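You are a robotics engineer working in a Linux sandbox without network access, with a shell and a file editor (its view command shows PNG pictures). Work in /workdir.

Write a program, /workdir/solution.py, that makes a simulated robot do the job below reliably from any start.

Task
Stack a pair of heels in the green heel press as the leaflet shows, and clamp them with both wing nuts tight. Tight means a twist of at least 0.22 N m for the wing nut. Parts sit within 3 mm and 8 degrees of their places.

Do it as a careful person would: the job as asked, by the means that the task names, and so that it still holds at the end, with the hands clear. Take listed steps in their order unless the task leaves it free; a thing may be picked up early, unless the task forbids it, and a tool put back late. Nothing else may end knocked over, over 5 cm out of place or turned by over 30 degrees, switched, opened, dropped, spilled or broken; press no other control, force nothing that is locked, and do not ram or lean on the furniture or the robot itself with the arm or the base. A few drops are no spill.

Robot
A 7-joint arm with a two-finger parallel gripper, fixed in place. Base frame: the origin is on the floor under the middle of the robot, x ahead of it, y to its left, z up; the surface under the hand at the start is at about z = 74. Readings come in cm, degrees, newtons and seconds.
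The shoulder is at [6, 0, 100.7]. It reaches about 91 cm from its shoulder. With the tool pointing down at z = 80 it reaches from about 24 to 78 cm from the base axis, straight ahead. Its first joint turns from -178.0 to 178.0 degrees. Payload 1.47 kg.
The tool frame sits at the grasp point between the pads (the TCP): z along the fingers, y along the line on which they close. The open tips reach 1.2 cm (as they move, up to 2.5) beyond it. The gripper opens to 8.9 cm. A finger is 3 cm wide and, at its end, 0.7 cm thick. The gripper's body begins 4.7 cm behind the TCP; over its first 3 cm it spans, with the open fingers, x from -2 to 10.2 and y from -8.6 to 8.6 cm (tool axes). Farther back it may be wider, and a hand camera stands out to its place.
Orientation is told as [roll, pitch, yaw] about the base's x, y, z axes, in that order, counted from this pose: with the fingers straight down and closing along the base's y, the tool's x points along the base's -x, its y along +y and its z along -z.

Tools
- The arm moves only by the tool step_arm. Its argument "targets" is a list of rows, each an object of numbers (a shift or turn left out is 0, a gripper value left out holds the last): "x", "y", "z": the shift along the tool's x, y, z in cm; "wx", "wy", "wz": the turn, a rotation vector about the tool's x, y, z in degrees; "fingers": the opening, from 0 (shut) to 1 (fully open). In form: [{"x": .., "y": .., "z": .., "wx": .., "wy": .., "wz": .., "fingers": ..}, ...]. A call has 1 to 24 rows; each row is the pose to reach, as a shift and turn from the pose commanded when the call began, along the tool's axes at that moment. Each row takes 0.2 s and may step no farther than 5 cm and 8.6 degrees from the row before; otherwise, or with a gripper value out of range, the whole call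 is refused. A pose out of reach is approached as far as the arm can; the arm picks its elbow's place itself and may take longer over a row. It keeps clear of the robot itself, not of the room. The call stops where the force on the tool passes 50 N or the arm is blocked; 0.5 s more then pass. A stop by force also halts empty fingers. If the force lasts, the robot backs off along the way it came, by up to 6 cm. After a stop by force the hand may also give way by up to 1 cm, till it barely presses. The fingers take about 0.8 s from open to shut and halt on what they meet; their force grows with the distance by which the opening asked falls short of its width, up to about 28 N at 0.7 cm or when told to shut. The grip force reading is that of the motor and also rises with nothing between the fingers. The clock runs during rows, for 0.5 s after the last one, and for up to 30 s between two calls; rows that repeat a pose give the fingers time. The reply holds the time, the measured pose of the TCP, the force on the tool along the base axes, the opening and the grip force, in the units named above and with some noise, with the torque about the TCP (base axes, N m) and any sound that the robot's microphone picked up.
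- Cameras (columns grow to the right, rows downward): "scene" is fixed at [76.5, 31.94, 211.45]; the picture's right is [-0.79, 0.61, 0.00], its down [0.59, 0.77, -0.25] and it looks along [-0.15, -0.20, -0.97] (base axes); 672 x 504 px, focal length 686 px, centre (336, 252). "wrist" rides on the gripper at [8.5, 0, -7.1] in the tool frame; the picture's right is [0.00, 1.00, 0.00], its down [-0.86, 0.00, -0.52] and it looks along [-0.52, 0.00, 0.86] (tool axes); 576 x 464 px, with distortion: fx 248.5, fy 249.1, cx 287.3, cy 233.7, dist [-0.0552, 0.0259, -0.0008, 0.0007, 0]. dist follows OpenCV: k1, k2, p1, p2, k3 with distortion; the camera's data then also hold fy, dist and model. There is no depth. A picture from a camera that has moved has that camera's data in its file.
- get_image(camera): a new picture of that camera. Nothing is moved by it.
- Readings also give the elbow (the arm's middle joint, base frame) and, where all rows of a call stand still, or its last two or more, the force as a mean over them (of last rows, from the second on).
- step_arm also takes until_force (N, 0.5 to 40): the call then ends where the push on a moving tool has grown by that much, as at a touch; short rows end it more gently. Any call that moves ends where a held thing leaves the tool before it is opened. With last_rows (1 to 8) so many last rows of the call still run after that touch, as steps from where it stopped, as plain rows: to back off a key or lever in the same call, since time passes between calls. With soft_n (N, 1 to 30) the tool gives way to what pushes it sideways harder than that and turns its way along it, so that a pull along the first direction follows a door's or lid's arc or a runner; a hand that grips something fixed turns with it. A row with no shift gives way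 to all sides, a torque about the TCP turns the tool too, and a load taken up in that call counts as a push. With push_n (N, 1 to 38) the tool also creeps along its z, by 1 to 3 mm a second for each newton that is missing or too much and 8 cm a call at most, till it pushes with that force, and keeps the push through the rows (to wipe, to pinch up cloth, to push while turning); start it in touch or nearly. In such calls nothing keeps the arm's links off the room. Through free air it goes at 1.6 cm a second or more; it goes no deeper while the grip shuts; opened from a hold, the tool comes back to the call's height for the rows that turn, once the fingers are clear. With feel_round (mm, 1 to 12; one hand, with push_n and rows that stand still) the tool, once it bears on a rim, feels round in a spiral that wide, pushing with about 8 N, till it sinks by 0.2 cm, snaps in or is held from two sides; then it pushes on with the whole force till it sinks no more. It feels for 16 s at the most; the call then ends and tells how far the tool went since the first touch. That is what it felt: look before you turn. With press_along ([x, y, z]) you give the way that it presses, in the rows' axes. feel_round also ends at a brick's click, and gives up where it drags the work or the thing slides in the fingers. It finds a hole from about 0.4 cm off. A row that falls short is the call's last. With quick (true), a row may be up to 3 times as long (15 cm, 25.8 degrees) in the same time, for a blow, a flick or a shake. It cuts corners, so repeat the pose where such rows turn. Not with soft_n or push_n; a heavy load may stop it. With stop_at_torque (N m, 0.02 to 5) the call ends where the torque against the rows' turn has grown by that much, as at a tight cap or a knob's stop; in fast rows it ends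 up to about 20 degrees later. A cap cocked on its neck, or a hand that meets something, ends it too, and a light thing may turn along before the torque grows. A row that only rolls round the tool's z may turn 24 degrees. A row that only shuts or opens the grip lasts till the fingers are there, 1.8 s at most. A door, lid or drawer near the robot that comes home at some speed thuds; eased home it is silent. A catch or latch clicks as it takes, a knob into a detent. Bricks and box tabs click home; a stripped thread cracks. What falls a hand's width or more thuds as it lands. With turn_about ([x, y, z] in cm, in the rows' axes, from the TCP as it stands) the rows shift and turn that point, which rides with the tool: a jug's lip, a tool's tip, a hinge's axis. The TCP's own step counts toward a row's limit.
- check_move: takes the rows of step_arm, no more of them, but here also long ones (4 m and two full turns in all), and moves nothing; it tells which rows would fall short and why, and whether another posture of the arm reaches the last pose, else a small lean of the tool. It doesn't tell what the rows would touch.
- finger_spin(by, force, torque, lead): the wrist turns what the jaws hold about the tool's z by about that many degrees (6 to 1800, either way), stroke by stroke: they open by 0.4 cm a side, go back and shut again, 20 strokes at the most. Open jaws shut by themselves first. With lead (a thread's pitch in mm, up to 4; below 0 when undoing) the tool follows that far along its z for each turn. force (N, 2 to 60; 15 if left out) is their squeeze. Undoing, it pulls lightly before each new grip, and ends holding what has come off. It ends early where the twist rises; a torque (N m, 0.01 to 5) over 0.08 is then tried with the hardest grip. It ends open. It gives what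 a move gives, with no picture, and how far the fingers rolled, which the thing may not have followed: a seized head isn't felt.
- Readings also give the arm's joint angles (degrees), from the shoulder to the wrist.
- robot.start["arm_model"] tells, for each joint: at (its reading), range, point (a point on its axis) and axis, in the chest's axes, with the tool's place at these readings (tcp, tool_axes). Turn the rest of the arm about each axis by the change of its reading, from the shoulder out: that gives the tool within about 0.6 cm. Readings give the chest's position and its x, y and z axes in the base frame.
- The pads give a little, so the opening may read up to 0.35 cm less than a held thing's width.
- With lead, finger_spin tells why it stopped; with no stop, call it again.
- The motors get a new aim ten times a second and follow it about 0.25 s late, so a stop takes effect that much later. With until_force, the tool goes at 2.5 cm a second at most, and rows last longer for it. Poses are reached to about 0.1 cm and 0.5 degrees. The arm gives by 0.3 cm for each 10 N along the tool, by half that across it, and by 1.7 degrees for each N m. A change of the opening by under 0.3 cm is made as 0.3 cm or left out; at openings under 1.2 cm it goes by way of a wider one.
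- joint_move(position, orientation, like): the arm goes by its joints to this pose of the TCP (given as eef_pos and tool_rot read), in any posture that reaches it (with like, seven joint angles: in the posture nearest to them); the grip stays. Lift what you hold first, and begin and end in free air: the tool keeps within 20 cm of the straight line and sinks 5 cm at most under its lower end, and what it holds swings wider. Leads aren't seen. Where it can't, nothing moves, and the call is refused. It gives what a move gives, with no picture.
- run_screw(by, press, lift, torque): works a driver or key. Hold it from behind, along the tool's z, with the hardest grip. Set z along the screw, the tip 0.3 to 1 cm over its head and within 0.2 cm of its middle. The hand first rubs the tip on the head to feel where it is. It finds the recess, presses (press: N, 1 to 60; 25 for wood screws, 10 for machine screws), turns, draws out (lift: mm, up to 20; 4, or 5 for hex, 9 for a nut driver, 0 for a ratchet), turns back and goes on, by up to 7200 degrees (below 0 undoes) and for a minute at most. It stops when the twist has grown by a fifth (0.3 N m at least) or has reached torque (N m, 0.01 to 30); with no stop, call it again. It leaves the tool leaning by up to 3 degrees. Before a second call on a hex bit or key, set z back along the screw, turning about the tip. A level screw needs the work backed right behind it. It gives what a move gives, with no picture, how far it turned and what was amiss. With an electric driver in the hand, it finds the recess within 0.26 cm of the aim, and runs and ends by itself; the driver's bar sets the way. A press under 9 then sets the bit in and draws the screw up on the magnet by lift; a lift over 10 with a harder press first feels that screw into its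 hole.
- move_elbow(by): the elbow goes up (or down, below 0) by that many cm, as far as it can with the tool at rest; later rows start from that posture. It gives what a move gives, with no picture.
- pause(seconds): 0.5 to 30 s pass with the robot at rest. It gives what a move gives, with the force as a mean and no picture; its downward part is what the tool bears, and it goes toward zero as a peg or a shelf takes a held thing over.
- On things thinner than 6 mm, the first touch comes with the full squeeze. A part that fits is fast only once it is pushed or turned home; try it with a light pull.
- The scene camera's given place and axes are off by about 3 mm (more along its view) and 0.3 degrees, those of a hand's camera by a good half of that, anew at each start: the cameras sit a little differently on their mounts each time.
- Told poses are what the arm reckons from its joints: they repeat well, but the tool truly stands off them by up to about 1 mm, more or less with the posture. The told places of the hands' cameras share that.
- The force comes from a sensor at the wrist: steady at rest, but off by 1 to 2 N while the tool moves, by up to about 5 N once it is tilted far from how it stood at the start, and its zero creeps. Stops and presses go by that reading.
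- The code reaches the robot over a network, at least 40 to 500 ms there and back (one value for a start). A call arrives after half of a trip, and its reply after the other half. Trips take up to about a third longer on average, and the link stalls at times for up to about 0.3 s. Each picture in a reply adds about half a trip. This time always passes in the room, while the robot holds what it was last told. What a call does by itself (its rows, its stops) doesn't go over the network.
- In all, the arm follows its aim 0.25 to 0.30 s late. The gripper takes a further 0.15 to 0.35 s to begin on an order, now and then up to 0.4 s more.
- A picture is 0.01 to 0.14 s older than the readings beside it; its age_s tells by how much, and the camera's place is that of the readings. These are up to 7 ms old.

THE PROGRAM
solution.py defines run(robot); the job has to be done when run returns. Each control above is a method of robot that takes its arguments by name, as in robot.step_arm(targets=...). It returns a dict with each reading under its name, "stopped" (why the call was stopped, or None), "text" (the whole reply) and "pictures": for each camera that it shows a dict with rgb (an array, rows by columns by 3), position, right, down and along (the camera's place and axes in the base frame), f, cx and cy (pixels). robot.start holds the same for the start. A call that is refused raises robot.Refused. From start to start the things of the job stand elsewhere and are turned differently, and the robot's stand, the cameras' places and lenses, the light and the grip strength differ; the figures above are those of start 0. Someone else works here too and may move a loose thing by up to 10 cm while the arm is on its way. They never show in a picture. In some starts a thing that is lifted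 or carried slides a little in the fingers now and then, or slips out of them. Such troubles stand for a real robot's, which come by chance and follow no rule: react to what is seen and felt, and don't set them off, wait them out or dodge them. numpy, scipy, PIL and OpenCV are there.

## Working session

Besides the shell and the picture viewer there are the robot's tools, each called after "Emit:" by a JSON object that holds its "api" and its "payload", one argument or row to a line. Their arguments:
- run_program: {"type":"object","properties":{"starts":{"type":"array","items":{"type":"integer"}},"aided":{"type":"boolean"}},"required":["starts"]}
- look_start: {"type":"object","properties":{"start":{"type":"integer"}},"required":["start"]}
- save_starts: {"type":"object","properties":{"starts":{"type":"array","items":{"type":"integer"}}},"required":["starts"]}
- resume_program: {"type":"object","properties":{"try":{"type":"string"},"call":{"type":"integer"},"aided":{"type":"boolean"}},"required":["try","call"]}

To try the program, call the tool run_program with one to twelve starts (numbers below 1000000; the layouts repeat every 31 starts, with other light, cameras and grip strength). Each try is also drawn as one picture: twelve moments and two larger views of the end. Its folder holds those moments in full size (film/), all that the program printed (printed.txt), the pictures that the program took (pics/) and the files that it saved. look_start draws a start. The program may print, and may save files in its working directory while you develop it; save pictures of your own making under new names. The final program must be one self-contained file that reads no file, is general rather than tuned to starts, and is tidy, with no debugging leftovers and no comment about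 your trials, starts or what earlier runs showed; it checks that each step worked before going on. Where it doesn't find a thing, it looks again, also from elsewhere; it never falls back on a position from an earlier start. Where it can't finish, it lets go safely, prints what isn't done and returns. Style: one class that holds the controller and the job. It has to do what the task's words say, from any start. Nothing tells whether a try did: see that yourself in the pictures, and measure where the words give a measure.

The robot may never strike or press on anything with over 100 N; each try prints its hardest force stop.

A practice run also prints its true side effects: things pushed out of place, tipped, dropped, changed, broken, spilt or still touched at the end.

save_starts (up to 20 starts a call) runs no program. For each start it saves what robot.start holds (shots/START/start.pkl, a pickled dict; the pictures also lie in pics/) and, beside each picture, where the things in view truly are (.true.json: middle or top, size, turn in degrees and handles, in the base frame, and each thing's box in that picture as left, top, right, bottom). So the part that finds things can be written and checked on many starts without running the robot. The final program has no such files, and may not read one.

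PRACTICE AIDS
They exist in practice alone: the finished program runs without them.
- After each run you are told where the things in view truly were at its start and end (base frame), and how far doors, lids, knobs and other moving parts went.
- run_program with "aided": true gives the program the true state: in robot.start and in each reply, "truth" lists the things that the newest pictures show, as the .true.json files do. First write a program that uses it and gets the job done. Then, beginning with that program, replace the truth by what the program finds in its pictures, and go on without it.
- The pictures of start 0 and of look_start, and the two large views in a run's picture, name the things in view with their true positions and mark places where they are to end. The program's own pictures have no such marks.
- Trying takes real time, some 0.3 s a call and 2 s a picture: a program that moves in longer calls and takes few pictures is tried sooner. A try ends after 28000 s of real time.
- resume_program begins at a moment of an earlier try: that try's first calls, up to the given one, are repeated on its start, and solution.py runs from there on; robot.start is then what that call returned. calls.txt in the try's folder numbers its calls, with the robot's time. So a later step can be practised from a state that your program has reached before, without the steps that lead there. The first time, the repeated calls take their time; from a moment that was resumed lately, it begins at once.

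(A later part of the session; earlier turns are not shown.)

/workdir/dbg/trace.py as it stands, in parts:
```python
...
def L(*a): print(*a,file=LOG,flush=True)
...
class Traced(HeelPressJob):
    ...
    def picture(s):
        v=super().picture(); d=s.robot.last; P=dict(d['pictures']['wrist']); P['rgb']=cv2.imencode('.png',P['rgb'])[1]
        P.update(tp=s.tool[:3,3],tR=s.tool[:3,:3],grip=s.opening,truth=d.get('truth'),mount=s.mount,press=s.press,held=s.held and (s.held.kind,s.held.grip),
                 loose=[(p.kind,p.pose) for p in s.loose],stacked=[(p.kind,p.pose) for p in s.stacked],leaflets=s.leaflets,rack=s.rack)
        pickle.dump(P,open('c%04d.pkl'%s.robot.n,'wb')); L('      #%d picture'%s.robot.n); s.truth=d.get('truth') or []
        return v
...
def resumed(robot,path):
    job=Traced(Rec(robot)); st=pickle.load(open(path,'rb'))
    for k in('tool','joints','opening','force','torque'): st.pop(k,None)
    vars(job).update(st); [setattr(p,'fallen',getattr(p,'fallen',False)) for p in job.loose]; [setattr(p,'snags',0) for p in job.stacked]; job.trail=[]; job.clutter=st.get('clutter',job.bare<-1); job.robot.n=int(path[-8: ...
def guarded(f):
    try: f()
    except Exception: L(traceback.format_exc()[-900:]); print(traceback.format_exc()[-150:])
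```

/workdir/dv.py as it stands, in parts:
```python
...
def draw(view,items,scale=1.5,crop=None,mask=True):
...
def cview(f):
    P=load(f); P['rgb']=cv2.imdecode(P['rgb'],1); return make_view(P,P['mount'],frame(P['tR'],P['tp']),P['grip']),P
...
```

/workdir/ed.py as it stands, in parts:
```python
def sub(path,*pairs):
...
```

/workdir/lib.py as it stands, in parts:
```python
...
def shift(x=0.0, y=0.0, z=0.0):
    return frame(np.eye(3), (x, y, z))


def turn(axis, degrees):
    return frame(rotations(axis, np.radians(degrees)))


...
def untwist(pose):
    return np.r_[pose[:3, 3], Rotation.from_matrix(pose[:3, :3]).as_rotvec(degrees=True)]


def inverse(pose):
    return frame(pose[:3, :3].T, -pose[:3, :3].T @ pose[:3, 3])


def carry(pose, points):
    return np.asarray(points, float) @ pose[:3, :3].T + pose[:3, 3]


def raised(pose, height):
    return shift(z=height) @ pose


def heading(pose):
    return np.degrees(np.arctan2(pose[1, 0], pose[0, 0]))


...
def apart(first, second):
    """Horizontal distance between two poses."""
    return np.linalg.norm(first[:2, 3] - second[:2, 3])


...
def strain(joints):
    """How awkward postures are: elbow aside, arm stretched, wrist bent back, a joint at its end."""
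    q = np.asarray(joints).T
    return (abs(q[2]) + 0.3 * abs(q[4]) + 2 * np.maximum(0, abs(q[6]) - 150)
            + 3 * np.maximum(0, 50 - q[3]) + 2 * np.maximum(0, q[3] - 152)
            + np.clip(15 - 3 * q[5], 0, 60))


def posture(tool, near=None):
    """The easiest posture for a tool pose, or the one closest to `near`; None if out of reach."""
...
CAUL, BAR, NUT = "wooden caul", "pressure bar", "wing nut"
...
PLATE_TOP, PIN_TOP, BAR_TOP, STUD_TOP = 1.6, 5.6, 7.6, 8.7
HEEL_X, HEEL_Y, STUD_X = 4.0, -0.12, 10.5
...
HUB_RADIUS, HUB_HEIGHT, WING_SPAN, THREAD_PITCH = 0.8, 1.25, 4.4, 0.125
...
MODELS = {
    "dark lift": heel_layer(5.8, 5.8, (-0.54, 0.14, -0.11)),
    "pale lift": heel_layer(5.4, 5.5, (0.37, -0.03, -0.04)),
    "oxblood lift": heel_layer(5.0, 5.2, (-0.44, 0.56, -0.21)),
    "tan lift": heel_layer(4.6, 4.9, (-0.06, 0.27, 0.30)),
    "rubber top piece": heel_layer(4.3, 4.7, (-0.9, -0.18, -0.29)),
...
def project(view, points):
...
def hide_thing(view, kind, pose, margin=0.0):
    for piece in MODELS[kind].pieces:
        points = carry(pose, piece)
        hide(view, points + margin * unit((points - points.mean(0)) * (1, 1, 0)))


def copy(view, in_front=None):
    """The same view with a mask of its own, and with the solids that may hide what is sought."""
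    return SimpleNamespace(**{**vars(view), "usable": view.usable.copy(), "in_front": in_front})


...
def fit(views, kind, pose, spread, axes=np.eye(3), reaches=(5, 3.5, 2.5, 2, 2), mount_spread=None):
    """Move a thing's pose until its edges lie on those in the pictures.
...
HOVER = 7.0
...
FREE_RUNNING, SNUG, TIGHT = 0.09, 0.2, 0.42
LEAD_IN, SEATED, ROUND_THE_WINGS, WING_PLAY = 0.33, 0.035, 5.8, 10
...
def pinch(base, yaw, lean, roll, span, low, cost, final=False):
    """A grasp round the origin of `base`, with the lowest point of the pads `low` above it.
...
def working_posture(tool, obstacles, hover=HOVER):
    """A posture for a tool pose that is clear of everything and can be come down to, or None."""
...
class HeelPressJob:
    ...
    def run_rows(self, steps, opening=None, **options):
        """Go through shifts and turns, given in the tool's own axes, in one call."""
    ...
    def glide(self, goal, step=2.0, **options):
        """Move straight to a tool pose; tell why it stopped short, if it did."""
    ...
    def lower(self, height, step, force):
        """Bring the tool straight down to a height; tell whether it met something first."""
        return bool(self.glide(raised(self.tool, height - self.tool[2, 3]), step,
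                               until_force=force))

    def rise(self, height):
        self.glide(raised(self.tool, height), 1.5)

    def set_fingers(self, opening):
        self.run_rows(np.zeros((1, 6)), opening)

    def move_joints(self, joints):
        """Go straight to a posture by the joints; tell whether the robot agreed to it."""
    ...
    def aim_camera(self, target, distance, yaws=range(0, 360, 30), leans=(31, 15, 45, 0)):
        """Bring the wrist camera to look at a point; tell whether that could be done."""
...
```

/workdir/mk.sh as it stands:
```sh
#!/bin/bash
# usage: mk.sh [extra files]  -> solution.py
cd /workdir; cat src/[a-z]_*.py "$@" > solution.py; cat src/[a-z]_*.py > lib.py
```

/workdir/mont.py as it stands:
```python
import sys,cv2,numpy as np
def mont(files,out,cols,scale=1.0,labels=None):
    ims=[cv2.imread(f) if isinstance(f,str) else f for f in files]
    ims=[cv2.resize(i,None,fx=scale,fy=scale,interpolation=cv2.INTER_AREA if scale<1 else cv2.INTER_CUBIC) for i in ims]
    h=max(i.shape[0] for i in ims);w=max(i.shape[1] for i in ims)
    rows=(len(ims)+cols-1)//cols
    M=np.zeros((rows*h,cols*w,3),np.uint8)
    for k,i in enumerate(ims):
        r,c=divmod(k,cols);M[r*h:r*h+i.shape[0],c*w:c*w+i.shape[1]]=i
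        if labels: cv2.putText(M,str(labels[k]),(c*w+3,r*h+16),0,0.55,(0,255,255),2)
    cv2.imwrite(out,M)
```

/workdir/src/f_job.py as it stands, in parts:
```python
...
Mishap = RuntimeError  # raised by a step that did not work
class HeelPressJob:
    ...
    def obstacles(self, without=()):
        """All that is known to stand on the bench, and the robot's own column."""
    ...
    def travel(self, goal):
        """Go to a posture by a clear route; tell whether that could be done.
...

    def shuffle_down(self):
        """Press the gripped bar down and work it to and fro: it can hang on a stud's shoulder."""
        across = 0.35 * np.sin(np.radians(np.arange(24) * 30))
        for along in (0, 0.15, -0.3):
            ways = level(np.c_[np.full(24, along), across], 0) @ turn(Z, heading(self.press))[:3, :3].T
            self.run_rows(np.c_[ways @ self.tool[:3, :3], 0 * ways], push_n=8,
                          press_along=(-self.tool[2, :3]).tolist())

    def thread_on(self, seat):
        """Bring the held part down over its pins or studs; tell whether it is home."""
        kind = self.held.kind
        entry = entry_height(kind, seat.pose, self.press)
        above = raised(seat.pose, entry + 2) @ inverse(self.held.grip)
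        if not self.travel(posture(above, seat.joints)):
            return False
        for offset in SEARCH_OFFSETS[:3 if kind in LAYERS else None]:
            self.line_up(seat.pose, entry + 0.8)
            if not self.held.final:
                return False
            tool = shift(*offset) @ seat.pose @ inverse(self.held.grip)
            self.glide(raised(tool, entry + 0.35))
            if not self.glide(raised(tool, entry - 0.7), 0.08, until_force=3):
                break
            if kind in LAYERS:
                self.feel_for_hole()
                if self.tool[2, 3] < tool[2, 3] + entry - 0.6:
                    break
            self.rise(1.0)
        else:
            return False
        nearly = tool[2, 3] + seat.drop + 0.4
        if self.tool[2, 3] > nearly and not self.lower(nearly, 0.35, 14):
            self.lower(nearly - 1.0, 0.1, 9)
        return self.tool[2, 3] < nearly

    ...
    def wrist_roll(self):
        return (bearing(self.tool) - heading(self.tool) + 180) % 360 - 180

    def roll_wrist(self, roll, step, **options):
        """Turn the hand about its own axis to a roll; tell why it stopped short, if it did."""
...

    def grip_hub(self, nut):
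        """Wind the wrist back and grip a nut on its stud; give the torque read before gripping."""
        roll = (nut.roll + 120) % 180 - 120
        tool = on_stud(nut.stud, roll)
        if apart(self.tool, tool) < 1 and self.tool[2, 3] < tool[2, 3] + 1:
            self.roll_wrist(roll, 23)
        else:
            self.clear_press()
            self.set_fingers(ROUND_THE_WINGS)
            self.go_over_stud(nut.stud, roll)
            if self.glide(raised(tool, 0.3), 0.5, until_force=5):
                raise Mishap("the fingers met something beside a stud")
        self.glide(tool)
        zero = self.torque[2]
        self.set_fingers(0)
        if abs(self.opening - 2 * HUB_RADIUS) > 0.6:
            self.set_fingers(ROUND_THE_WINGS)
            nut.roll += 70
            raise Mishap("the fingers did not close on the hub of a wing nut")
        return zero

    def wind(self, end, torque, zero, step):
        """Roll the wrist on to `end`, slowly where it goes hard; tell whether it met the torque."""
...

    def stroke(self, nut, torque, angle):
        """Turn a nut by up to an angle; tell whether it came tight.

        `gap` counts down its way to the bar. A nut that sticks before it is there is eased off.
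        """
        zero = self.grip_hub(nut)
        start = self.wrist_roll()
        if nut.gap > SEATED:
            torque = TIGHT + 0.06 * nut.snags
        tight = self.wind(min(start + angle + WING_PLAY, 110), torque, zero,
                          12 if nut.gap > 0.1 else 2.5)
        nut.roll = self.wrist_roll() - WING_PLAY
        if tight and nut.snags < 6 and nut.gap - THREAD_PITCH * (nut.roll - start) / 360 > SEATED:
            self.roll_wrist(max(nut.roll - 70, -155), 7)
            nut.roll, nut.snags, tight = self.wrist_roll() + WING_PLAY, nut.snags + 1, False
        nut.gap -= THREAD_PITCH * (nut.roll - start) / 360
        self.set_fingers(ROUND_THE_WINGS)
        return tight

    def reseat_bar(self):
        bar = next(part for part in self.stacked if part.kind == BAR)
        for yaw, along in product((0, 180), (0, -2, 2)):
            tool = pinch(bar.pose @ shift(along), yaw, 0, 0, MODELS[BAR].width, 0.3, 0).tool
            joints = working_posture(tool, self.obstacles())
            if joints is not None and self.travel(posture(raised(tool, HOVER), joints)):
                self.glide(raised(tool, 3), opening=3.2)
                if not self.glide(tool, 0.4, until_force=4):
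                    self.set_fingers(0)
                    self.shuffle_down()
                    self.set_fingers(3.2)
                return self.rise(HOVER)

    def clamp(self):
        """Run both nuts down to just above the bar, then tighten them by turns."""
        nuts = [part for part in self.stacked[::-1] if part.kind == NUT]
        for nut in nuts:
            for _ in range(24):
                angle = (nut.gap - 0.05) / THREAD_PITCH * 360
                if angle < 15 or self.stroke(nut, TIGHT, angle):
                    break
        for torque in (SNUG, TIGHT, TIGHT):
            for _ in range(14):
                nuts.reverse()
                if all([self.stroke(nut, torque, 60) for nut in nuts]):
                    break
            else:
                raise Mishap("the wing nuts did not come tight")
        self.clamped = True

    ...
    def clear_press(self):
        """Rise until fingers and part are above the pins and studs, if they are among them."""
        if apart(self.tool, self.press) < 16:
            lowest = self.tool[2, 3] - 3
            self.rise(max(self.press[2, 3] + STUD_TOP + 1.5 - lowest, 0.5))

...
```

```bash
cd /workdir && grep -v "#.* \(join\|step\)" runs/042_start147/log.txt | cut -c1-200
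```

```text
M asis pos [-0.02  0.01 -0.02] rot [ 0.1  0.1 -0.1] F [ 1.1 -0.2  5.2] T [ 0.04 -0.02 -0.03]
  feel [0.02, -0.03, -0.14] dz -0.13 
M felt pos [-0.05 -0.   -0.17] rot [ 0.1  0.6 -1.3] F [0.59 5.9  7.9 ] T [ 0.25 -0.18  0.84]
M dir 0 pos [-0.03 -0.06 -0.19] rot [-0.   0.2 -0.4] F [1.4 0.1 7.2] T [-0.08 -0.19 -0.01]
  feel [-0.08, 0.12, 0.0] dz 0.02 stopped in row 3: it sank and bears again, or is held from t
M   felt pos [ 0.08  0.01 -0.19] rot [ 0.2  0.9 -0.8] F [2.8 0.1 7.3] T [-0.01 -0.14  0.03]
M dir 45 pos [-0.    0.09 -0.2 ] rot [-0.1  0.5 -0.2] F [ 0.5 -1.8  6. ] T [ 0.03  0.06 -0.22]
  feel [0.01, 0.01, -0.03] dz -0.02 stopped in row 3: it sank and bears again, or is held from t
M   felt pos [-0.02  0.07 -0.24] rot [ 0.3 -0.2  0.1] F [ 3.2 -0.8  7.7] T [ 0.08 -0.15 -0.07]
M dir 90 pos [-0.06  0.11 -0.24] rot [-0.2 -0.2 -0. ] F [ 2.8 -0.7  5.8] T [ 0.08 -0.14 -0.01]
  feel [0.07, 0.11, -0.01] dz -0.02 stopped in row 3: it sank and bears again, or is held from t
M   felt pos [-0.03  0.04 -0.26] rot [-0.4  0.6 -0.2] F [ 1.7 -1.   7.1] T [ 0.09 -0.18 -0.03]
M dir 135 pos [-0.1   0.09 -0.22] rot [0. 0. 0.] F [ 4.8  -2.29  8.1 ] T [-0.14 -0.   -0.21]
  feel [0.18, 0.09, -0.05] dz -0.05 
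M   felt pos [-0.04 -0.09 -0.29] rot [ 0.8  0.1 -0.7] F [-0.9  0.5  7. ] T [-0.11 -0.11  0.18]
M dir 180 pos [-0.11 -0.01 -0.31] rot [ 0.1 -0.1  0.1] F [1.3 1.2 6.8] T [ 0.18  0.03 -0.09]
  feel [-0.03, 0.12, 0.02] dz 0.02 stopped in row 3: it sank and bears again, or is held from t
M   felt pos [-0.09  0.03 -0.32] rot [-0.1  0.2  0.3] F [ 1.5 -0.8  7. ] T [ 0.15 -0.09 -0.07]
M dir 225 pos [-0.14 -0.08 -0.32] rot [ 0.2  0.1 -0.1] F [2.6 2.4 8. ] T [ 0.14  0.03 -0.09]
  feel [-0.08, 0.04, 0.02] dz 0.04 
M   felt pos [-0.14  0.02 -0.3 ] rot [ 0.1  0.1 -0.9] F [0.9 3.7 7.9] T [0.16 0.06 0.59]
M dir 270 pos [-0.11 -0.05 -0.34] rot [ 0.1  0.2 -0.4] F [ 2.  -0.4  6.6] T [ 0.07 -0.05 -0.01]
  feel [0.02, -0.03, 0.0] dz 0.00 
M   felt pos [-0.14 -0.07 -0.34] rot [ 0.2  0.9 -0.2] F [6.2  3.81 7.1 ] T [0.03 0.02 0.11]
M dir 315 pos [-0.04 -0.05 -0.29] rot [ 0.2  0.3 -0.3] F [ 3.5 -0.1  5.8] T [-0.01  0.08 -0.01]
  feel [-0.08, 0.06, 0.0] dz -0.02 stopped in row 3: it sank and bears again, or is held from t
M   felt pos [-0.05  0.03 -0.34] rot [ 0.1  0.9 -0.9] F [ 2.  -0.2  6.9] T [-0.03  0.08  0.02]
END
```

```bash
cd /workdir && grep -n "^def fit" -A42 src/c_vision.py | head -90; grep -n "^def pinch" -A16 src/e_grasps.py
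```

```text
176:def fit(views, kind, pose, spread, axes=np.eye(3), reaches=(5, 3.5, 2.5, 2, 2), mount_spread=None):
177-    """Move a thing's pose until its edges lie on those in the pictures.
178-
179-    `spread` tells how far each shift and turn, along `axes`, may be off beforehand.
180-    With `mount_spread` the camera's place on the wrist is fitted too and set in the views.
181-    """
182-    spreads = np.r_[spread, np.zeros(6) if mount_spread is None else mount_spread] + 1e-5
183-    values = np.zeros(12)
184-    pivot = frame(axes, pose[:3, 3])
185-    if mount_spread is not None:
186-        values[6:] = untwist(inverse(views[0].told) @ views[0].eye)
187-    current = pose
188-    for reach in reaches:
189-        rows, offsets, weights = [], [], []
190-        for view in views:
191-            measured = measure_edges(view, kind, current, reach)
192-            if measured is None:
193-                continue
194-            points, offset, contrast, slope, _ = measured
195-            about_thing = np.radians(np.cross(points - current[:3, 3], slope))
196-            about_eye = np.radians(np.cross(points - view.eye[:3, 3], slope))
197-            rows.append(np.c_[slope @ axes, about_thing @ axes,
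198-                              -slope @ view.eye[:3, :3], -about_eye @ view.eye[:3, :3]])
199-            offsets.append(offset)
200-            weights.append(contrast ** 2 / (contrast ** 2 + 0.06 ** 2))
201-        if not rows:
202-            break
203-        rows, offsets, weights = map(np.concatenate, (rows, offsets, weights))
204-        step = np.zeros(12)
205-        for tolerance in (reach, reach / 2, reach / 4, reach / 5):
206-            trust = weights / (1 + ((offsets - rows @ step) / tolerance) ** 2) ** 2
207-            step = np.linalg.solve((rows.T * trust) @ rows + np.diag(spreads ** -2),
208-                                   (rows.T * trust) @ offsets - values / spreads ** 2)
209-        values += step
210-        current = pivot @ twist(values[:6]) @ inverse(pivot) @ pose
211-        if mount_spread is not None:
212-            for view in views:
213-                view.eye = view.told @ twist(values[6:])
214-    return current
215-
216-
217-def support(view, kind, pose, style=None):
218-    """The share of a thing's edges in sight that the picture bears out, and the share in sight."""
15:def pinch(base, yaw, lean, roll, span, low, cost, final=False):
16-    """A grasp round the origin of `base`, with the lowest point of the pads `low` above it.
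17-
18-    `span` is the part's width between the pads at their first touch.
19-    A `final` grasp is one that is good enough to mount the part with.
20-    """
21-    tip = tip_reach(span)
22-    tool = hand(yaw, lean) @ turn(X, roll) @ shift(PAD_HALF * np.clip(lean / 36, -1, 1), 0, -tip)
23-    pads = box((-PAD_HALF, PAD_HALF), (-span / 2 - 0.72, span / 2 + 0.72), (tip,))
24-    tool = base @ raised(tool, low - carry(tool, pads)[:, 2].min())
25-    return SimpleNamespace(tool=tool, span=span, final=final,
26-                           cost=cost + 0.25 * abs(lean) + 0.5 * abs(roll))
27-
28-
29-def biting(grasps, points):
30-    """The grasps whose pads reach well down over the places at which they first touch a part."""
31-    kept = []
```

```bash
cd /workdir && cat > dbg/e23.py <<'EOF'


def run(robot):
    job=resumed(robot,'/workdir/runs/036_start147/state0264.pkl')
    def go():
        R=turn(Z,heading(job.press))[:3,:3]; seat=job.press@shift(z=5.6); home=job.tool.copy(); q0=job.joints.copy(); cam=[]
        def meas(tag):
            job.set_fingers(5); job.rise(7); 
            if not cam:
                h=heading(job.press)
                job.aim_camera(carry(job.press,(0,0,6)),24,(h-90,),(-25,)); cam.append(job.joints.copy())
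            else: job.move_joints(cam[0])
            v=job.picture(); p=fit([v],CAUL,seat,(.2,.2,.2,.01,1,1),R)
            L('M',tag,'ends z',np.round(carry(inverse(seat)@p,[(-10.5,0,0),(10.5,0,0)]),2).tolist())
            job.move_joints(posture(raised(home,7),q0)); job.glide(raised(home,1));job.glide(home); job.set_fingers(0)
        def zig():
            t=np.radians(np.arange(1,25)*30)
            for along in (0,.15,-.15):
                here=job.tool.copy()
                ways=np.c_[np.full(24,along),.25*np.sin(t),0*t]@R.T+(home-here)[:3,3]*(1,1,0)
                job.run_rows(np.c_[ways@job.tool[:3,:3],0*ways],push_n=5)
        meas('asis')
        zig(); meas('zig')
        for a in range(0,360,60):
            job.glide(raised(home,.6)); 
            job.glide(shift(*R@np.r_[.2*np.cos(np.radians(a)),.2*np.sin(np.radians(a)),.6])@home)
            job.lower(home[2,3]-.6,.1,6); meas('dir %d'%a)
            zig(); meas('   zig')
    guarded(go); L('END')
EOF
./mk.sh dbg/trace.py dbg/e23.py
```

```text
(no output)
```

Emit:
{"api": "resume_program", "payload": {
  "try": "036_start147",
  "call": 282
}}

```text
start 147: the program ran to its end; ended at 863 s after 151 calls; force stops 0; side effects: hp caul is still touched; picture: runs/043_start147/film.png
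truly, at the start (base frame, cm): dark lift middle [11.6, -73.4, 74.4], turned -148.0 degrees; dark lift middle [-7.4, -26.1, 74.4], turned -56.0 degrees; pale lift middle [12.3, -34.4, 74.4], turned 81.0 degrees; pale lift middle [13.1, -45.3, 74.4], turned 3.0 degrees; oxblood lift middle [25.1, -24.6, 74.4], turned -91.0 degrees; oxblood lift middle [-5.4, -64.8, 74.4], turned -29.0 degrees; tan lift middle [28.8, -49.5, 74.4], turned 131.0 degrees; tan lift middle [29.6, -41.2, 74.4], turned -25.0 degrees; rubber top piece middle [15.7, -58.8, 74.4], turned -28.0 degrees; rubber top piece middle [1.4, -26.4, 74.4], turned 128.0 degrees; wooden caul middle [7.4, -29.0, 75.4], turned 127.0 degrees; pressure bar middle [-11.8, -50.3, 75.6], turned 88.0 degrees; wing nut middle [2.0, -76.6, 74.8], turned 95.0 degrees; wing nut middle [-16.2, -20.4, 74.8], turned 61.0 degrees; leaflet middle [-24.6, -47.0, 87.3], turned 90.0 degrees; bar rest middle [-8.5, -50.4, 74.6], turned 88.0 degrees
truly, at the end (base frame, cm): dark lift middle [3.0, -43.0, 76.0], turned 90.0 degrees; dark lift middle [3.0, -51.0, 76.0], turned 90.0 degrees; pale lift middle [3.2, -51.1, 76.8], turned 90.0 degrees; oxblood lift middle [3.3, -42.9, 77.6], turned 90.0 degrees; oxblood lift middle [3.3, -51.1, 77.6], turned 90.0 degrees; tan lift middle [3.5, -43.0, 78.4], turned 90.0 degrees; tan lift middle [3.5, -51.1, 78.4], turned 90.0 degrees; rubber top piece middle [3.6, -43.0, 79.2], turned 90.0 degrees; rubber top piece middle [3.5, -51.1, 79.2], turned 90.0 degrees; wooden caul middle [3.6, -47.1, 80.2], turned 90.0 degrees; pressure bar middle [-11.8, -50.3, 75.6], turned 88.0 degrees; wing nut middle [2.0, -76.6, 74.8], turned 95.0 degrees; bar rest middle [-8.5, -50.4, 74.6],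 turned 88.0 degrees; leaflet middle [-24.6, -47.0, 87.3], turned 90.0 degrees; right toe half middle [15.8, -85.9, 76.2], turned 90.0 degrees; left toe half middle [-12.3, -85.9, 76.2], turned 90.0 degrees
```

```bash
cd /workdir && grep -v "#.* \(join\|step\|pict\)" runs/043_start147/log.txt | cut -c1-200
```

```text
M asis ends z [[-10.56, -0.03, -0.03], [10.44, -0.01, -0.07]]
M zig ends z [[-10.58, -0.0, -0.02], [10.42, 0.04, -0.07]]
M dir 0 ends z [[-10.47, 0.08, -0.03], [10.53, 0.04, -0.06]]
M    zig ends z [[-10.46, -0.03, -0.03], [10.54, -0.03, -0.07]]
M dir 60 ends z [[-10.44, 0.12, -0.02], [10.56, 0.08, -0.07]]
M    zig ends z [[-10.43, -0.02, -0.03], [10.57, -0.08, -0.04]]
M dir 120 ends z [[-10.52, 0.06, -0.01], [10.48, 0.07, -0.08]]
M    zig ends z [[-10.58, -0.08, 0.02], [10.42, 0.01, -0.07]]
M dir 180 ends z [[-10.58, 0.01, -0.01], [10.42, 0.07, -0.08]]
M    zig ends z [[-10.58, -0.04, -0.02], [10.42, 0.04, -0.12]]
M dir 240 ends z [[-10.57, -0.06, -0.02], [10.43, -0.04, -0.08]]
M    zig ends z [[-10.57, -0.01, 0.01], [10.42, 0.07, -0.05]]
M dir 300 ends z [[-10.48, -0.06, -0.01], [10.52, -0.08, -0.07]]
M    zig ends z [[-10.58, -0.01, 0.05], [10.42, -0.01, -0.1]]
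END
```

```bash
cd /workdir && cat > t29.py <<'EOF'
import sys
from dv import *
run='041_start147'
V={n:cview(f'runs/{run}/c{n:04d}.pkl') for n in (323,326,329,331,333,337,340,342)}
press=V[323][1]['press']; R=turn(Z,heading(press))[:3,:3]
for kind,z in((CAUL,5.6),(BAR,6.8)):
    seat=press@shift(z=z)
    for ns in ((326,329,331,323),(337,340,342,333),tuple(V)):
        vs=[V[n][0] for n in ns]
        if kind==CAUL:
            vs=[copy(v) for v in vs]; [hide_thing(v,BAR,press@shift(z=6.8),0.15) for v in vs]
        p=fit(vs,kind,seat,(.2,.2,.2,1,1,1),R,reaches=(4,3,2,2,1.5,1.5))
        print(kind,ns,np.round(carry(inverse(seat)@p,[(-10.5,0,0),(10.5,0,0)]),2).tolist(),untwist(inverse(seat)@p)[3:])
ims=[]
for n in (326,337,329,340):
    v,P=V[n]; print(n,v.eye[:3,3],v.eye[:3,2])
    cs=[carry(press,(x,0,7.2)) for x in(-STUD_X,STUD_X)]
    c=min(cs,key=lambda c:np.linalg.norm(project(v,c)-v.centre))
    ims.append(draw(v,[(CAUL,press@shift(z=5.6)),(BAR,press@shift(z=6.8))],8,(c,45),False))
cv2.imwrite('v/a.png',np.vstack([np.hstack(ims[:2]),np.hstack(ims[2:])]))
EOF
python3 t29.py
```

```text
wooden caul (326, 329, 331, 323) [[-10.53, -0.1, 0.12], [10.47, -0.01, -0.08]] [-0.61  0.53  0.27]
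wooden caul (337, 340, 342, 333) [[-10.57, -0.1, 0.12], [10.43, 0.0, -0.03]] [0.37 0.41 0.27]
wooden caul (323, 326, 329, 331, 333, 337, 340, 342) [[-10.53, -0.11, 0.11], [10.47, -0.01, -0.08]] [-0.76  0.53  0.27]
pressure bar (326, 329, 331, 323) [[-10.47, 0.06, 0.05], [10.53, 0.06, -0.1]] [ 0.28  0.41 -0.01]
pressure bar (337, 340, 342, 333) [[-10.46, 0.05, 0.01], [10.54, 0.04, -0.11]] [-0.25  0.32 -0.04]
pressure bar (323, 326, 329, 331, 333, 337, 340, 342) [[-10.47, 0.06, 0.04], [10.53, 0.05, -0.11]] [ 0.29  0.42 -0.05]
326 [-13.   -57.77  88.36] [ 0.92  0.   -0.4 ]
337 [-13.   -36.76  88.41] [ 0.91  0.   -0.41]
329 [ 19.17 -61.95  88.41] [-0.88  0.23 -0.41]
340 [ 19.18 -40.98  88.39] [-0.88  0.24 -0.41]
```

View /workdir/v/a.png

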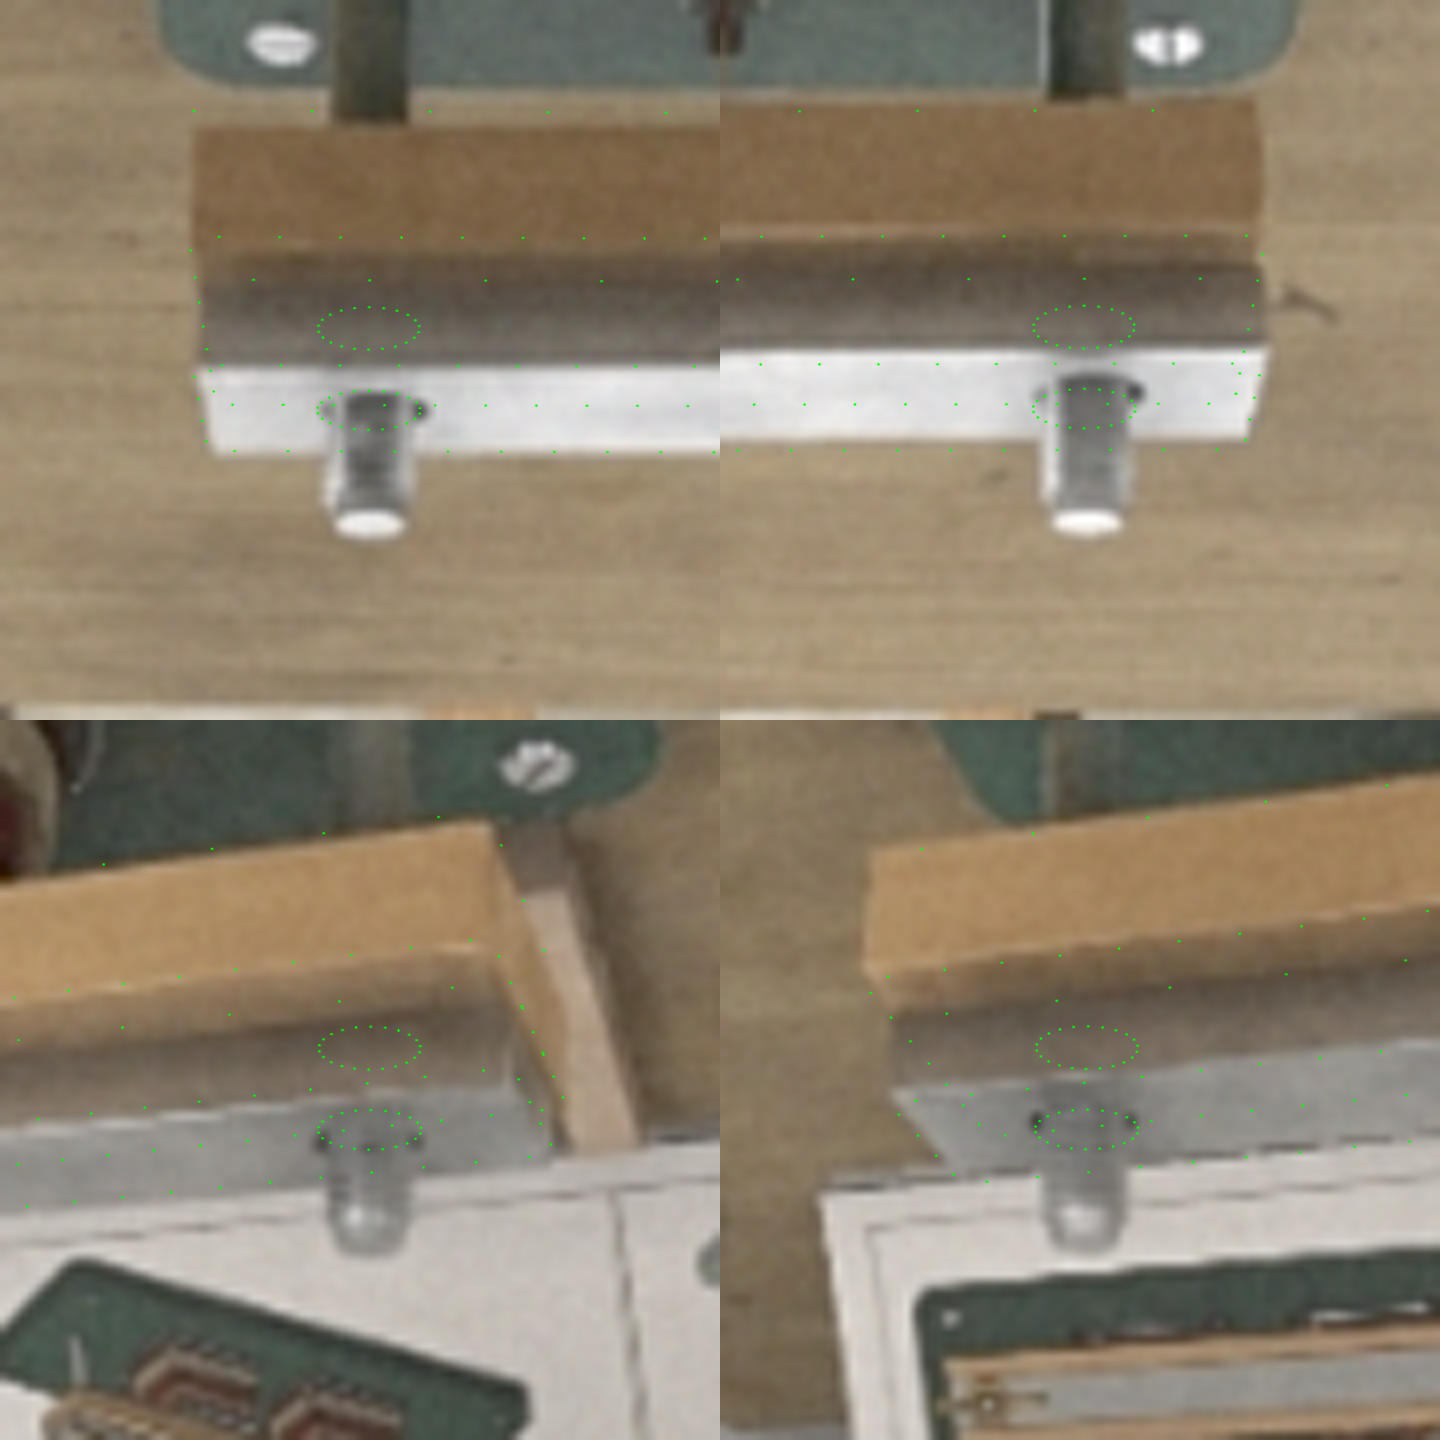

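```bash
cd /workdir && cat ed.py | head -30; python3 - <<'EOF'
import sys; sys.path.insert(0,'/workdir')
s=open('/workdir/src/f_job.py').read()
a=s.index('    def shuffle_down(self):'); b=s.index('    def thread_on(self, seat):')
s=s[:a]+s[b:]
a=s.index('    def reseat_bar(self):'); b=s.index('    def clamp(self):')
s=s[:a]+'''    def settle_caul(self):
        """Grip the caul, bear down and work it to and fro, in case an end is caught on its stud."""
        caul = next(part for part in self.stacked if part.kind == CAUL)
        width, phase = MODELS[CAUL].width, np.linspace(0, 2 * np.pi, 49)[1:]
        tools = [pinch(caul.pose, yaw, 0, 0, width, 0.3, 0).tool for yaw in (0, 180)]
        options = [(tool, working_posture(tool, self.obstacles())) for tool in tools]
        self.clear_press()
        for tool, joints in sorted((option for option in options if option[1] is not None),
                                   key=lambda option: strain(option[1])):
            if self.travel(posture(raised(tool, HOVER), joints)):
                self.glide(raised(tool, 3), opening=width + 1.5)
                if not self.glide(tool, 0.4, until_force=4):
                    self.set_fingers(0)
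                    stir = np.outer(np.sin(phase), (0.2, 0, 0, 0, 0, 0))
                    stir[:, Y] = 0.4 * np.sin(6 * phase)
                    for steps in np.split(stir, 2):
                        self.run_rows(steps, push_n=10)
                    self.set_fingers(width + 1.5)
                return self.rise(HOVER)

'''+s[b:]
open('/workdir/src/f_job.py','w').write(s)
EOF
cat > dbg/e20.py <<'EOF'


def run(robot):
    job=resumed(robot,'/workdir/runs/036_start147/state0406.pkl')
    def go():
        stud=min([job.press@shift(x,0,STUD_TOP) for x in (-STUD_X,STUD_X)],key=lambda s:apart(s,job.tool))
        nut=SimpleNamespace(kind=NUT,stud=stud,pose=raised(stud,-.8),gap=.136,roll=job.wrist_roll(),snags=0); job.stacked.append(nut)
        job.settle_caul(); job.picture()
        for i in range(3): job.stroke(nut,TIGHT,min(180,(nut.gap-.04)/.125*360+1))
    guarded(go); L('END')
EOF
./mk.sh dbg/trace.py dbg/e20.py
```

```text
def sub(path,*pairs):
    path='/workdir/src/'+path if '/' not in path else path
    s=open(path).read()
    for a,b in pairs:
        if isinstance(a,tuple):
            i=s.index(a[0]); j=s.index(a[1],i) if a[1] else len(s); s=s[:i]+b+s[j:]
        else:
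            assert s.count(a)==1,(path,a,s.count(a)); s=s.replace(a,b)
    open(path,'w').write(s)
```

Emit:
{"api": "resume_program", "payload": {
  "try": "036_start147",
  "call": 485
}}

```text
start 147: the program ran to its end; ended at 1056 s after 39 calls; force stops 0; side effects: none; picture: runs/044_start147/film.png
truly, at the start (base frame, cm): dark lift middle [11.6, -73.4, 74.4], turned -148.0 degrees; dark lift middle [-7.4, -26.1, 74.4], turned -56.0 degrees; pale lift middle [12.3, -34.4, 74.4], turned 81.0 degrees; pale lift middle [13.1, -45.3, 74.4], turned 3.0 degrees; oxblood lift middle [25.1, -24.6, 74.4], turned -91.0 degrees; oxblood lift middle [-5.4, -64.8, 74.4], turned -29.0 degrees; tan lift middle [28.8, -49.5, 74.4], turned 131.0 degrees; tan lift middle [29.6, -41.2, 74.4], turned -25.0 degrees; rubber top piece middle [15.7, -58.8, 74.4], turned -28.0 degrees; rubber top piece middle [1.4, -26.4, 74.4], turned 128.0 degrees; wooden caul middle [7.4, -29.0, 75.4], turned 127.0 degrees; pressure bar middle [-11.8, -50.3, 75.6], turned 88.0 degrees; wing nut middle [2.0, -76.6, 74.8], turned 95.0 degrees; wing nut middle [-16.2, -20.4, 74.8], turned 61.0 degrees; leaflet middle [-24.6, -47.0, 87.3], turned 90.0 degrees; bar rest middle [-8.5, -50.4, 74.6], turned 88.0 degrees
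truly, at the end (base frame, cm): dark lift middle [3.0, -43.0, 76.0], turned 90.0 degrees; dark lift middle [3.0, -51.0, 76.0], turned 89.0 degrees; pale lift middle [3.1, -43.0, 76.8], turned 90.0 degrees; pale lift middle [3.2, -51.0, 76.8], turned 89.0 degrees; oxblood lift middle [3.3, -42.9, 77.6], turned 90.0 degrees; oxblood lift middle [3.3, -51.0, 77.6], turned 89.0 degrees; tan lift middle [3.4, -43.0, 78.4], turned 90.0 degrees; tan lift middle [3.5, -51.0, 78.4], turned 89.0 degrees; rubber top piece middle [3.5, -43.0, 79.2], turned 90.0 degrees; rubber top piece middle [3.5, -51.0, 79.2], turned 89.0 degrees; wooden caul middle [3.5, -47.1, 80.2], turned 90.0 degrees; pressure bar middle [3.5, -47.0, 81.3], turned 90.0 degrees; wing nut middle [3.5, -57.5, 82.8], turned 175.0 degrees; wing nut middle [3.5, -36.5, 83.4], turned 1.0 degrees; bar rest middle [-8.5, -50.4, 74.6], turned 88.0 degrees; leaflet middle [-24.6, -47.0, 87.3], turned 90.0 degrees
```

```bash
cd /workdir && cat runs/044_start147/log.txt | cut -c1-200 | head -50
```

```text
      #407 step (3, {'z': -2.58})  t953 [3.45, -57.71, 87.19] [0.1, 0.0, 44.4] F[0.2, -0.2, -0.3] T[0.03, 0.04, 0.01] w5.76 
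      #408 join   t954 [3.38, -57.63, 91.21] [0.1, 0.0, 44.3] F[0.4, -0.2, -0.3] T[0.04, 0.08, 0.0] w5.76  q [-66  27 -33  95  16  63  33] dq 0
      #409 join   t956 [3.38, -47.14, 89.45] [0.1, 0.2, 90.0] F[0.6, -0.1, -0.1] T[0.03, 0.1, 0.0] w5.76  q [-92   5  -1 123   0  51  -3] dq 2
      #410 step (4, {'y': -0.03, 'z': 4.05, 'wx': 0.1, 'wy': -0.2, 'wz': 0.06, 'fingers': 0.57})  t958 [3.4, -47.13, 85.38] [0.1, -0.1, 89.9] F[0.4, -0.2, -0.3] T[0.05, 0.07, 0.01] w5.04 
      #411 step (9, {'x': 0.04, 'z': 2.98, 'wx': 0.1, 'wy': 0.1, 'wz': -0.04}) {'until_force': 4} t960 [3.43, -47.24, 82.4] [0.1, -0.1, 89.9] F[0.4, 0.0, -0.1] T[0.01, 0.06, 0.01] w5.04 
      #412 step (1, {'fingers': 0.0})  t962 [3.46, -47.2, 82.39] [-0.1, -0.1, 89.9] F[0.1, 0.0, 0.3] T[0.01, 0.05, 0.02] w3.60 
      #413 step (24, {}) {'push_n': 10} t968 [3.43, -47.29, 82.34] [-0.2, -0.2, 89.9] F[1.0, 2.7, 8.9] T[0.21, 0.07, 0.01] w3.60 
      #414 step (24, {}) {'push_n': 10} t973 [3.43, -47.28, 82.34] [-0.1, 0.1, 89.9] F[1.1, 3.6, 11.0] T[0.1, 0.06, -0.02] w3.60 
      #415 step (1, {'fingers': 0.57})  t975 [3.43, -47.28, 82.35] [-0.1, 0.0, 89.9] F[0.4, 0.0, -0.2] T[0.0, 0.07, 0.01] w5.12 
      #416 step (6, {'z': -7.0})  t977 [3.44, -47.18, 88.84] [-0.1, 0.1, 89.9] F[0.3, -0.1, -0.3] T[0.02, 0.05, 0.0] w5.12 
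      #417 picture
      #418 step (2, {'z': -0.5})  t979 [3.47, -47.26, 89.3] [-0.1, 0.0, 89.9] F[0.2, -0.2, -0.4] T[0.04, 0.06, 0.0] w5.12 
      #419 step (1, {'fingers': 0.65})  t980 [3.47, -47.26, 89.29] [-0.1, 0.0, 89.9] F[0.3, -0.1, -0.5] T[0.02, 0.05, 0.0] w5.80 
      #420 join   t982 [3.34, -57.73, 90.13] [0.1, 0.0, 44.3] F[0.3, -0.4, -0.2] T[0.04, 0.09, -0.01] w5.80  q [-90  24  -3  96   1  60  42] dq 3
      #421 step (12, {'x': -0.08, 'z': 5.2, 'wx': 0.1, 'wz': -0.05}) {'until_force': 5} t985 [3.42, -57.58, 84.95] [0.1, 0.2, 44.3] F[0.5, -0.2, -0.1] T[0.03, 0.09, 0.01] w5.80 
      #422 step (2, {'x': 0.08, 'y': -0.04, 'z': 0.32, 'wx': 0.1, 'wy': -0.2, 'wz': -0.05})  t986 [3.36, -57.76, 84.62] [-0.2, -0.2, 44.3] F[0.5, -0.2, 0.1] T[0.04, 0.08, 0.0] w5.80 
      #423 step (1, {'fingers': 0.0})  t988 [3.32, -57.68, 84.64] [-0.1, -0.2, 44.3] F[-1.0, 2.0, 0.3] T[0.05, 0.07, 0.02] w1.68 
      #424 step (6, {'wz': 66.96}) {'stop_at_torque': 0.09} t989 [3.37, -57.62, 84.62] [-0.1, -0.2, 35.4] F[-0.1, 0.8, -0.1] T[0.08, 0.09, 0.07] w1.63 stopped in row 2: the torque grew by the amount a
      #425 step (23, {'wz': 16.0}) {'stop_at_torque': np.float64(0.35)} t995 [3.27, -57.63, 84.64] [-0.1, -0.5, 19.7] F[0.5, -0.5, -0.1] T[0.06, 0.07, 0.16] w1.68 
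      #426 step (23, {'wz': 16.0}) {'stop_at_torque': np.float64(0.26)} t1001 [3.23, -57.59, 84.61] [0.0, -0.2, 3.3] F[-1.1, 2.4, 0.3] T[0.03, 0.08, 0.03] w1.68 
      #427 step (3, {'wz': 26.05}) {'stop_at_torque': 0.09} t1002 [3.3, -57.58, 84.61] [0.4, -0.1, -10.8] F[0.8, 0.8, -0.1] T[0.06, 0.1, -0.19] w1.63 stopped in row 3: the torque grew by the amount as
      #428 step (23, {'wz': 16.0}) {'stop_at_torque': np.float64(0.61)} t1009 [3.38, -57.57, 84.58] [0.5, -0.2, -25.2] F[2.8, 1.0, -0.3] T[0.0, 0.08, 0.52] w1.63 
      #429 step (1, {'fingers': 0.65})  t1011 [3.31, -57.56, 84.62] [0.4, -0.2, -26.1] F[0.3, -0.3, -0.2] T[0.06, 0.05, 0.01] w5.76 
  stroke x3 T0.42 gap 0.136->0.115 False
      #430 step (9, {'wz': -190.83})  t1013 [3.3, -57.53, 84.57] [-0.2, 0.2, 164.9] F[0.0, -0.1, -0.3] T[0.03, 0.02, 0.0] w5.76 
      #431 step (2, {'x': 0.12, 'y': 0.11, 'z': -0.06, 'wx': -0.2, 'wy': -0.2, 'wz': 0.09})  t1014 [3.34, -57.73, 84.59] [-0.2, 0.1, 164.8] F[0.2, 0.0, -0.3] T[0.01, 0.05, 0.0] w5.76 
      #432 step (1, {'fingers': 0.0})  t1016 [3.38, -57.59, 84.55] [-0.4, 0.1, 164.8] F[1.0, 3.4, 0.5] T[0.09, 0.05, 0.0] w1.63 
      #433 step (16, {'wz': 187.4}) {'stop_at_torque': 0.09} t1018 [3.43, -57.59, 84.56] [-0.1, 0.0, 154.1] F[1.2, 0.1, -0.5] T[0.03, 0.05, -0.19] w1.63 stopped in row 3: the torque grew by the amount
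      #434 step (23, {'wz': 16.0}) {'stop_at_torque': np.float64(0.61)} t1022 [3.41, -57.58, 84.55] [0.0, 0.0, 144.8] F[0.2, -0.2, -0.4] T[0.03, 0.06, 0.24] w1.63 stopped in row 17: the torque grew by
      #435 step (12, {'wz': -80.0})  t1026 [3.39, -57.61, 84.55] [0.1, -0.3, -135.7] F[-0.4, -0.4, -0.2] T[0.03, 0.07, -0.09] w1.60 
      #436 step (1, {'fingers': 0.65})  t1028 [3.42, -57.6, 84.55] [0.0, -0.2, -135.5] F[0.3, 0.1, -0.3] T[0.0, 0.06, 0.0] w5.76 
  stroke x3 T0.42 gap 0.115->0.133 False
      #437 step (9, {'wz': 190.17})  t1030 [3.47, -57.57, 84.53] [0.0, 0.0, 34.2] F[0.7, -0.5, -0.7] T[0.07, 0.1, 0.02] w5.76 
      #438 step (2, {'x': 0.12, 'y': -0.04, 'z': -0.1, 'wz': -0.1})  t1031 [3.35, -57.68, 84.64] [-0.2, 0.0, 34.4] F[0.5, -0.1, -0.6] T[0.03, 0.08, 0.0] w5.76 
      #439 step (1, {'fingers': 0.0})  t1033 [3.34, -57.65, 84.63] [-0.1, -0.1, 34.4] F[-0.1, 1.7, 0.1] T[0.09, 0.09, 0.02] w1.68 
      #440 step (5, {'wz': 57.04}) {'stop_at_torque': 0.09} t1034 [3.34, -57.64, 84.62] [-0.1, -0.1, 33.7] F[0.4, 0.1, -0.6] T[0.06, 0.04, 0.09] w1.60 stopped in row 2: the torque grew by the amount a
      #441 step (23, {'wz': 16.0}) {'stop_at_torque': np.float64(0.39)} t1040 [3.37, -57.61, 84.63] [-0.1, -0.1, 18.1] F[0.1, -0.7, -0.3] T[0.07, 0.04, 0.17] w1.68 
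      #442 step (23, {'wz': 16.0}) {'stop_at_torque': np.float64(0.30999999999999994)} t1046 [3.27, -57.57, 84.62] [0.0, -0.1, 1.8] F[0.2, 2.8, 0.6] T[0.15, 0.11, 0.06] w1.68 
      #443 step (3, {'wz': 24.51}) {'stop_at_torque': 0.09} t1047 [3.26, -57.54, 84.62] [0.3, -0.1, -12.3] F[0.0, 0.8, -0.3] T[0.1, 0.1, -0.2] w1.63 stopped in row 3: the torque grew by the amount ask
      #444 step (23, {'wz': 16.0}) {'stop_at_torque': np.float64(0.6799999999999999)} t1054 [3.32, -57.54, 84.62] [0.4, -0.2, -26.9] F[0.1, -1.0, -0.2] T[0.18, 0.08, 0.59] w1.63 
      #445 step (1, {'fingers': 0.65})  t1056 [3.27, -57.55, 84.63] [0.4, -0.1, -27.8] F[0.4, -0.2, 0.1] T[0.06, 0.07, 0.0] w5.76 
  stroke x3 T0.42 gap 0.133->0.115 False
END
```

```bash
cd /workdir && python3 - <<'EOF'
from ed import sub
sub('f_job.py',
('''    def grip_hub(self, nut):
        """Wind the wrist back and grip a nut on its stud; give the torque read before gripping."""
        roll = (nut.roll + 120) % 180 - 120
''','''    def grip_hub(self, nut, least_roll):
        """Wind the wrist back and grip a nut on its stud; give the torque read before gripping."""
        roll = least_roll + (nut.roll - least_roll) % 180
'''),
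(('    def stroke(self, nut, torque, angle):','    def settle_caul'),'''    def stroke(self, nut, torque, angle):
        """Turn a nut by up to an angle; tell whether it came tight on its seat.

        `gap` counts down its way to where the bar should lie.
        """
        zero = self.grip_hub(nut, -120)
        start = self.wrist_roll()
        tight = self.wind(min(start + angle + WING_PLAY, 110), torque, zero,
                          12 if nut.gap > 0.1 else 2.5)
        self.leave_nut(nut, start, -WING_PLAY)
        if tight and nut.gap > SEATED and nut.snags < 6:
            nut.snags += 1
            self.ease_off(nut)
            self.settle_caul()
            return False
        return tight

    def ease_off(self, nut):
        free = nut.gap + THREAD_PITCH / 2
        while nut.gap < free:
            self.grip_hub(nut, -30)
            start = self.wrist_roll()
            if self.roll_wrist(-150, 7):
                raise Mishap("a wing nut could not be eased off")
            self.leave_nut(nut, start, WING_PLAY)

    def leave_nut(self, nut, start, lag):
        """Let go of a nut that was turned from the wrist roll `start`, and count its turn."""
        nut.roll = self.wrist_roll() + lag
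        nut.gap -= THREAD_PITCH * (nut.roll - start) / 360
        self.set_fingers(ROUND_THE_WINGS)

'''))
EOF
cat > dbg/e20.py <<'EOF'


def run(robot):
    job=resumed(robot,'/workdir/runs/036_start147/state0406.pkl')
    def go():
        stud=min([job.press@shift(x,0,STUD_TOP) for x in (-STUD_X,STUD_X)],key=lambda s:apart(s,job.tool))
        nut=SimpleNamespace(kind=NUT,stud=stud,pose=raised(stud,-.8),gap=.136,roll=job.wrist_roll(),snags=0); job.stacked.append(nut)
        for i in range(12):
            if nut.gap>.045: job.stroke(nut,TIGHT,min(180,(nut.gap-.04)/.125*360+1))
    guarded(go); L('END')
EOF
./mk.sh dbg/trace.py dbg/e20.py
```

```text
(no output)
```

Emit:
{"api": "resume_program", "payload": {
  "try": "036_start147",
  "call": 485
}}

```text
start 147: the program ran to its end; ended at 1501 s after 203 calls; force stops 0; side effects: none; picture: runs/045_start147/film.png
truly, at the start (base frame, cm): dark lift middle [11.6, -73.4, 74.4], turned -148.0 degrees; dark lift middle [-7.4, -26.1, 74.4], turned -56.0 degrees; pale lift middle [12.3, -34.4, 74.4], turned 81.0 degrees; pale lift middle [13.1, -45.3, 74.4], turned 3.0 degrees; oxblood lift middle [25.1, -24.6, 74.4], turned -91.0 degrees; oxblood lift middle [-5.4, -64.8, 74.4], turned -29.0 degrees; tan lift middle [28.8, -49.5, 74.4], turned 131.0 degrees; tan lift middle [29.6, -41.2, 74.4], turned -25.0 degrees; rubber top piece middle [15.7, -58.8, 74.4], turned -28.0 degrees; rubber top piece middle [1.4, -26.4, 74.4], turned 128.0 degrees; wooden caul middle [7.4, -29.0, 75.4], turned 127.0 degrees; pressure bar middle [-11.8, -50.3, 75.6], turned 88.0 degrees; wing nut middle [2.0, -76.6, 74.8], turned 95.0 degrees; wing nut middle [-16.2, -20.4, 74.8], turned 61.0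 degrees; leaflet middle [-24.6, -47.0, 87.3], turned 90.0 degrees; bar rest middle [-8.5, -50.4, 74.6], turned 88.0 degrees
truly, at the end (base frame, cm): dark lift middle [3.0, -43.0, 76.0], turned 90.0 degrees; dark lift middle [3.0, -51.0, 76.0], turned 89.0 degrees; pale lift middle [3.1, -43.0, 76.8], turned 90.0 degrees; pale lift middle [3.2, -51.0, 76.8], turned 89.0 degrees; oxblood lift middle [3.3, -43.0, 77.6], turned 90.0 degrees; oxblood lift middle [3.3, -51.0, 77.6], turned 89.0 degrees; tan lift middle [3.4, -43.1, 78.4], turned 90.0 degrees; tan lift middle [3.5, -51.0, 78.4], turned 89.0 degrees; rubber top piece middle [3.5, -43.0, 79.2], turned 90.0 degrees; rubber top piece middle [3.5, -51.0, 79.2], turned 89.0 degrees; wooden caul middle [3.5, -47.1, 80.2], turned 90.0 degrees; pressure bar middle [3.5, -47.0, 81.2], turned 90.0 degrees; wing nut middle [3.5, -57.5, 82.9], turned -34.0 degrees; wing nut middle [3.5, -36.5, 83.4], turned 1.0 degrees; bar rest middle [-8.5, -50.4, 74.6], turned 88.0 degrees; leaflet middle [-24.6, -47.0, 87.3], turned 90.0 degrees
```

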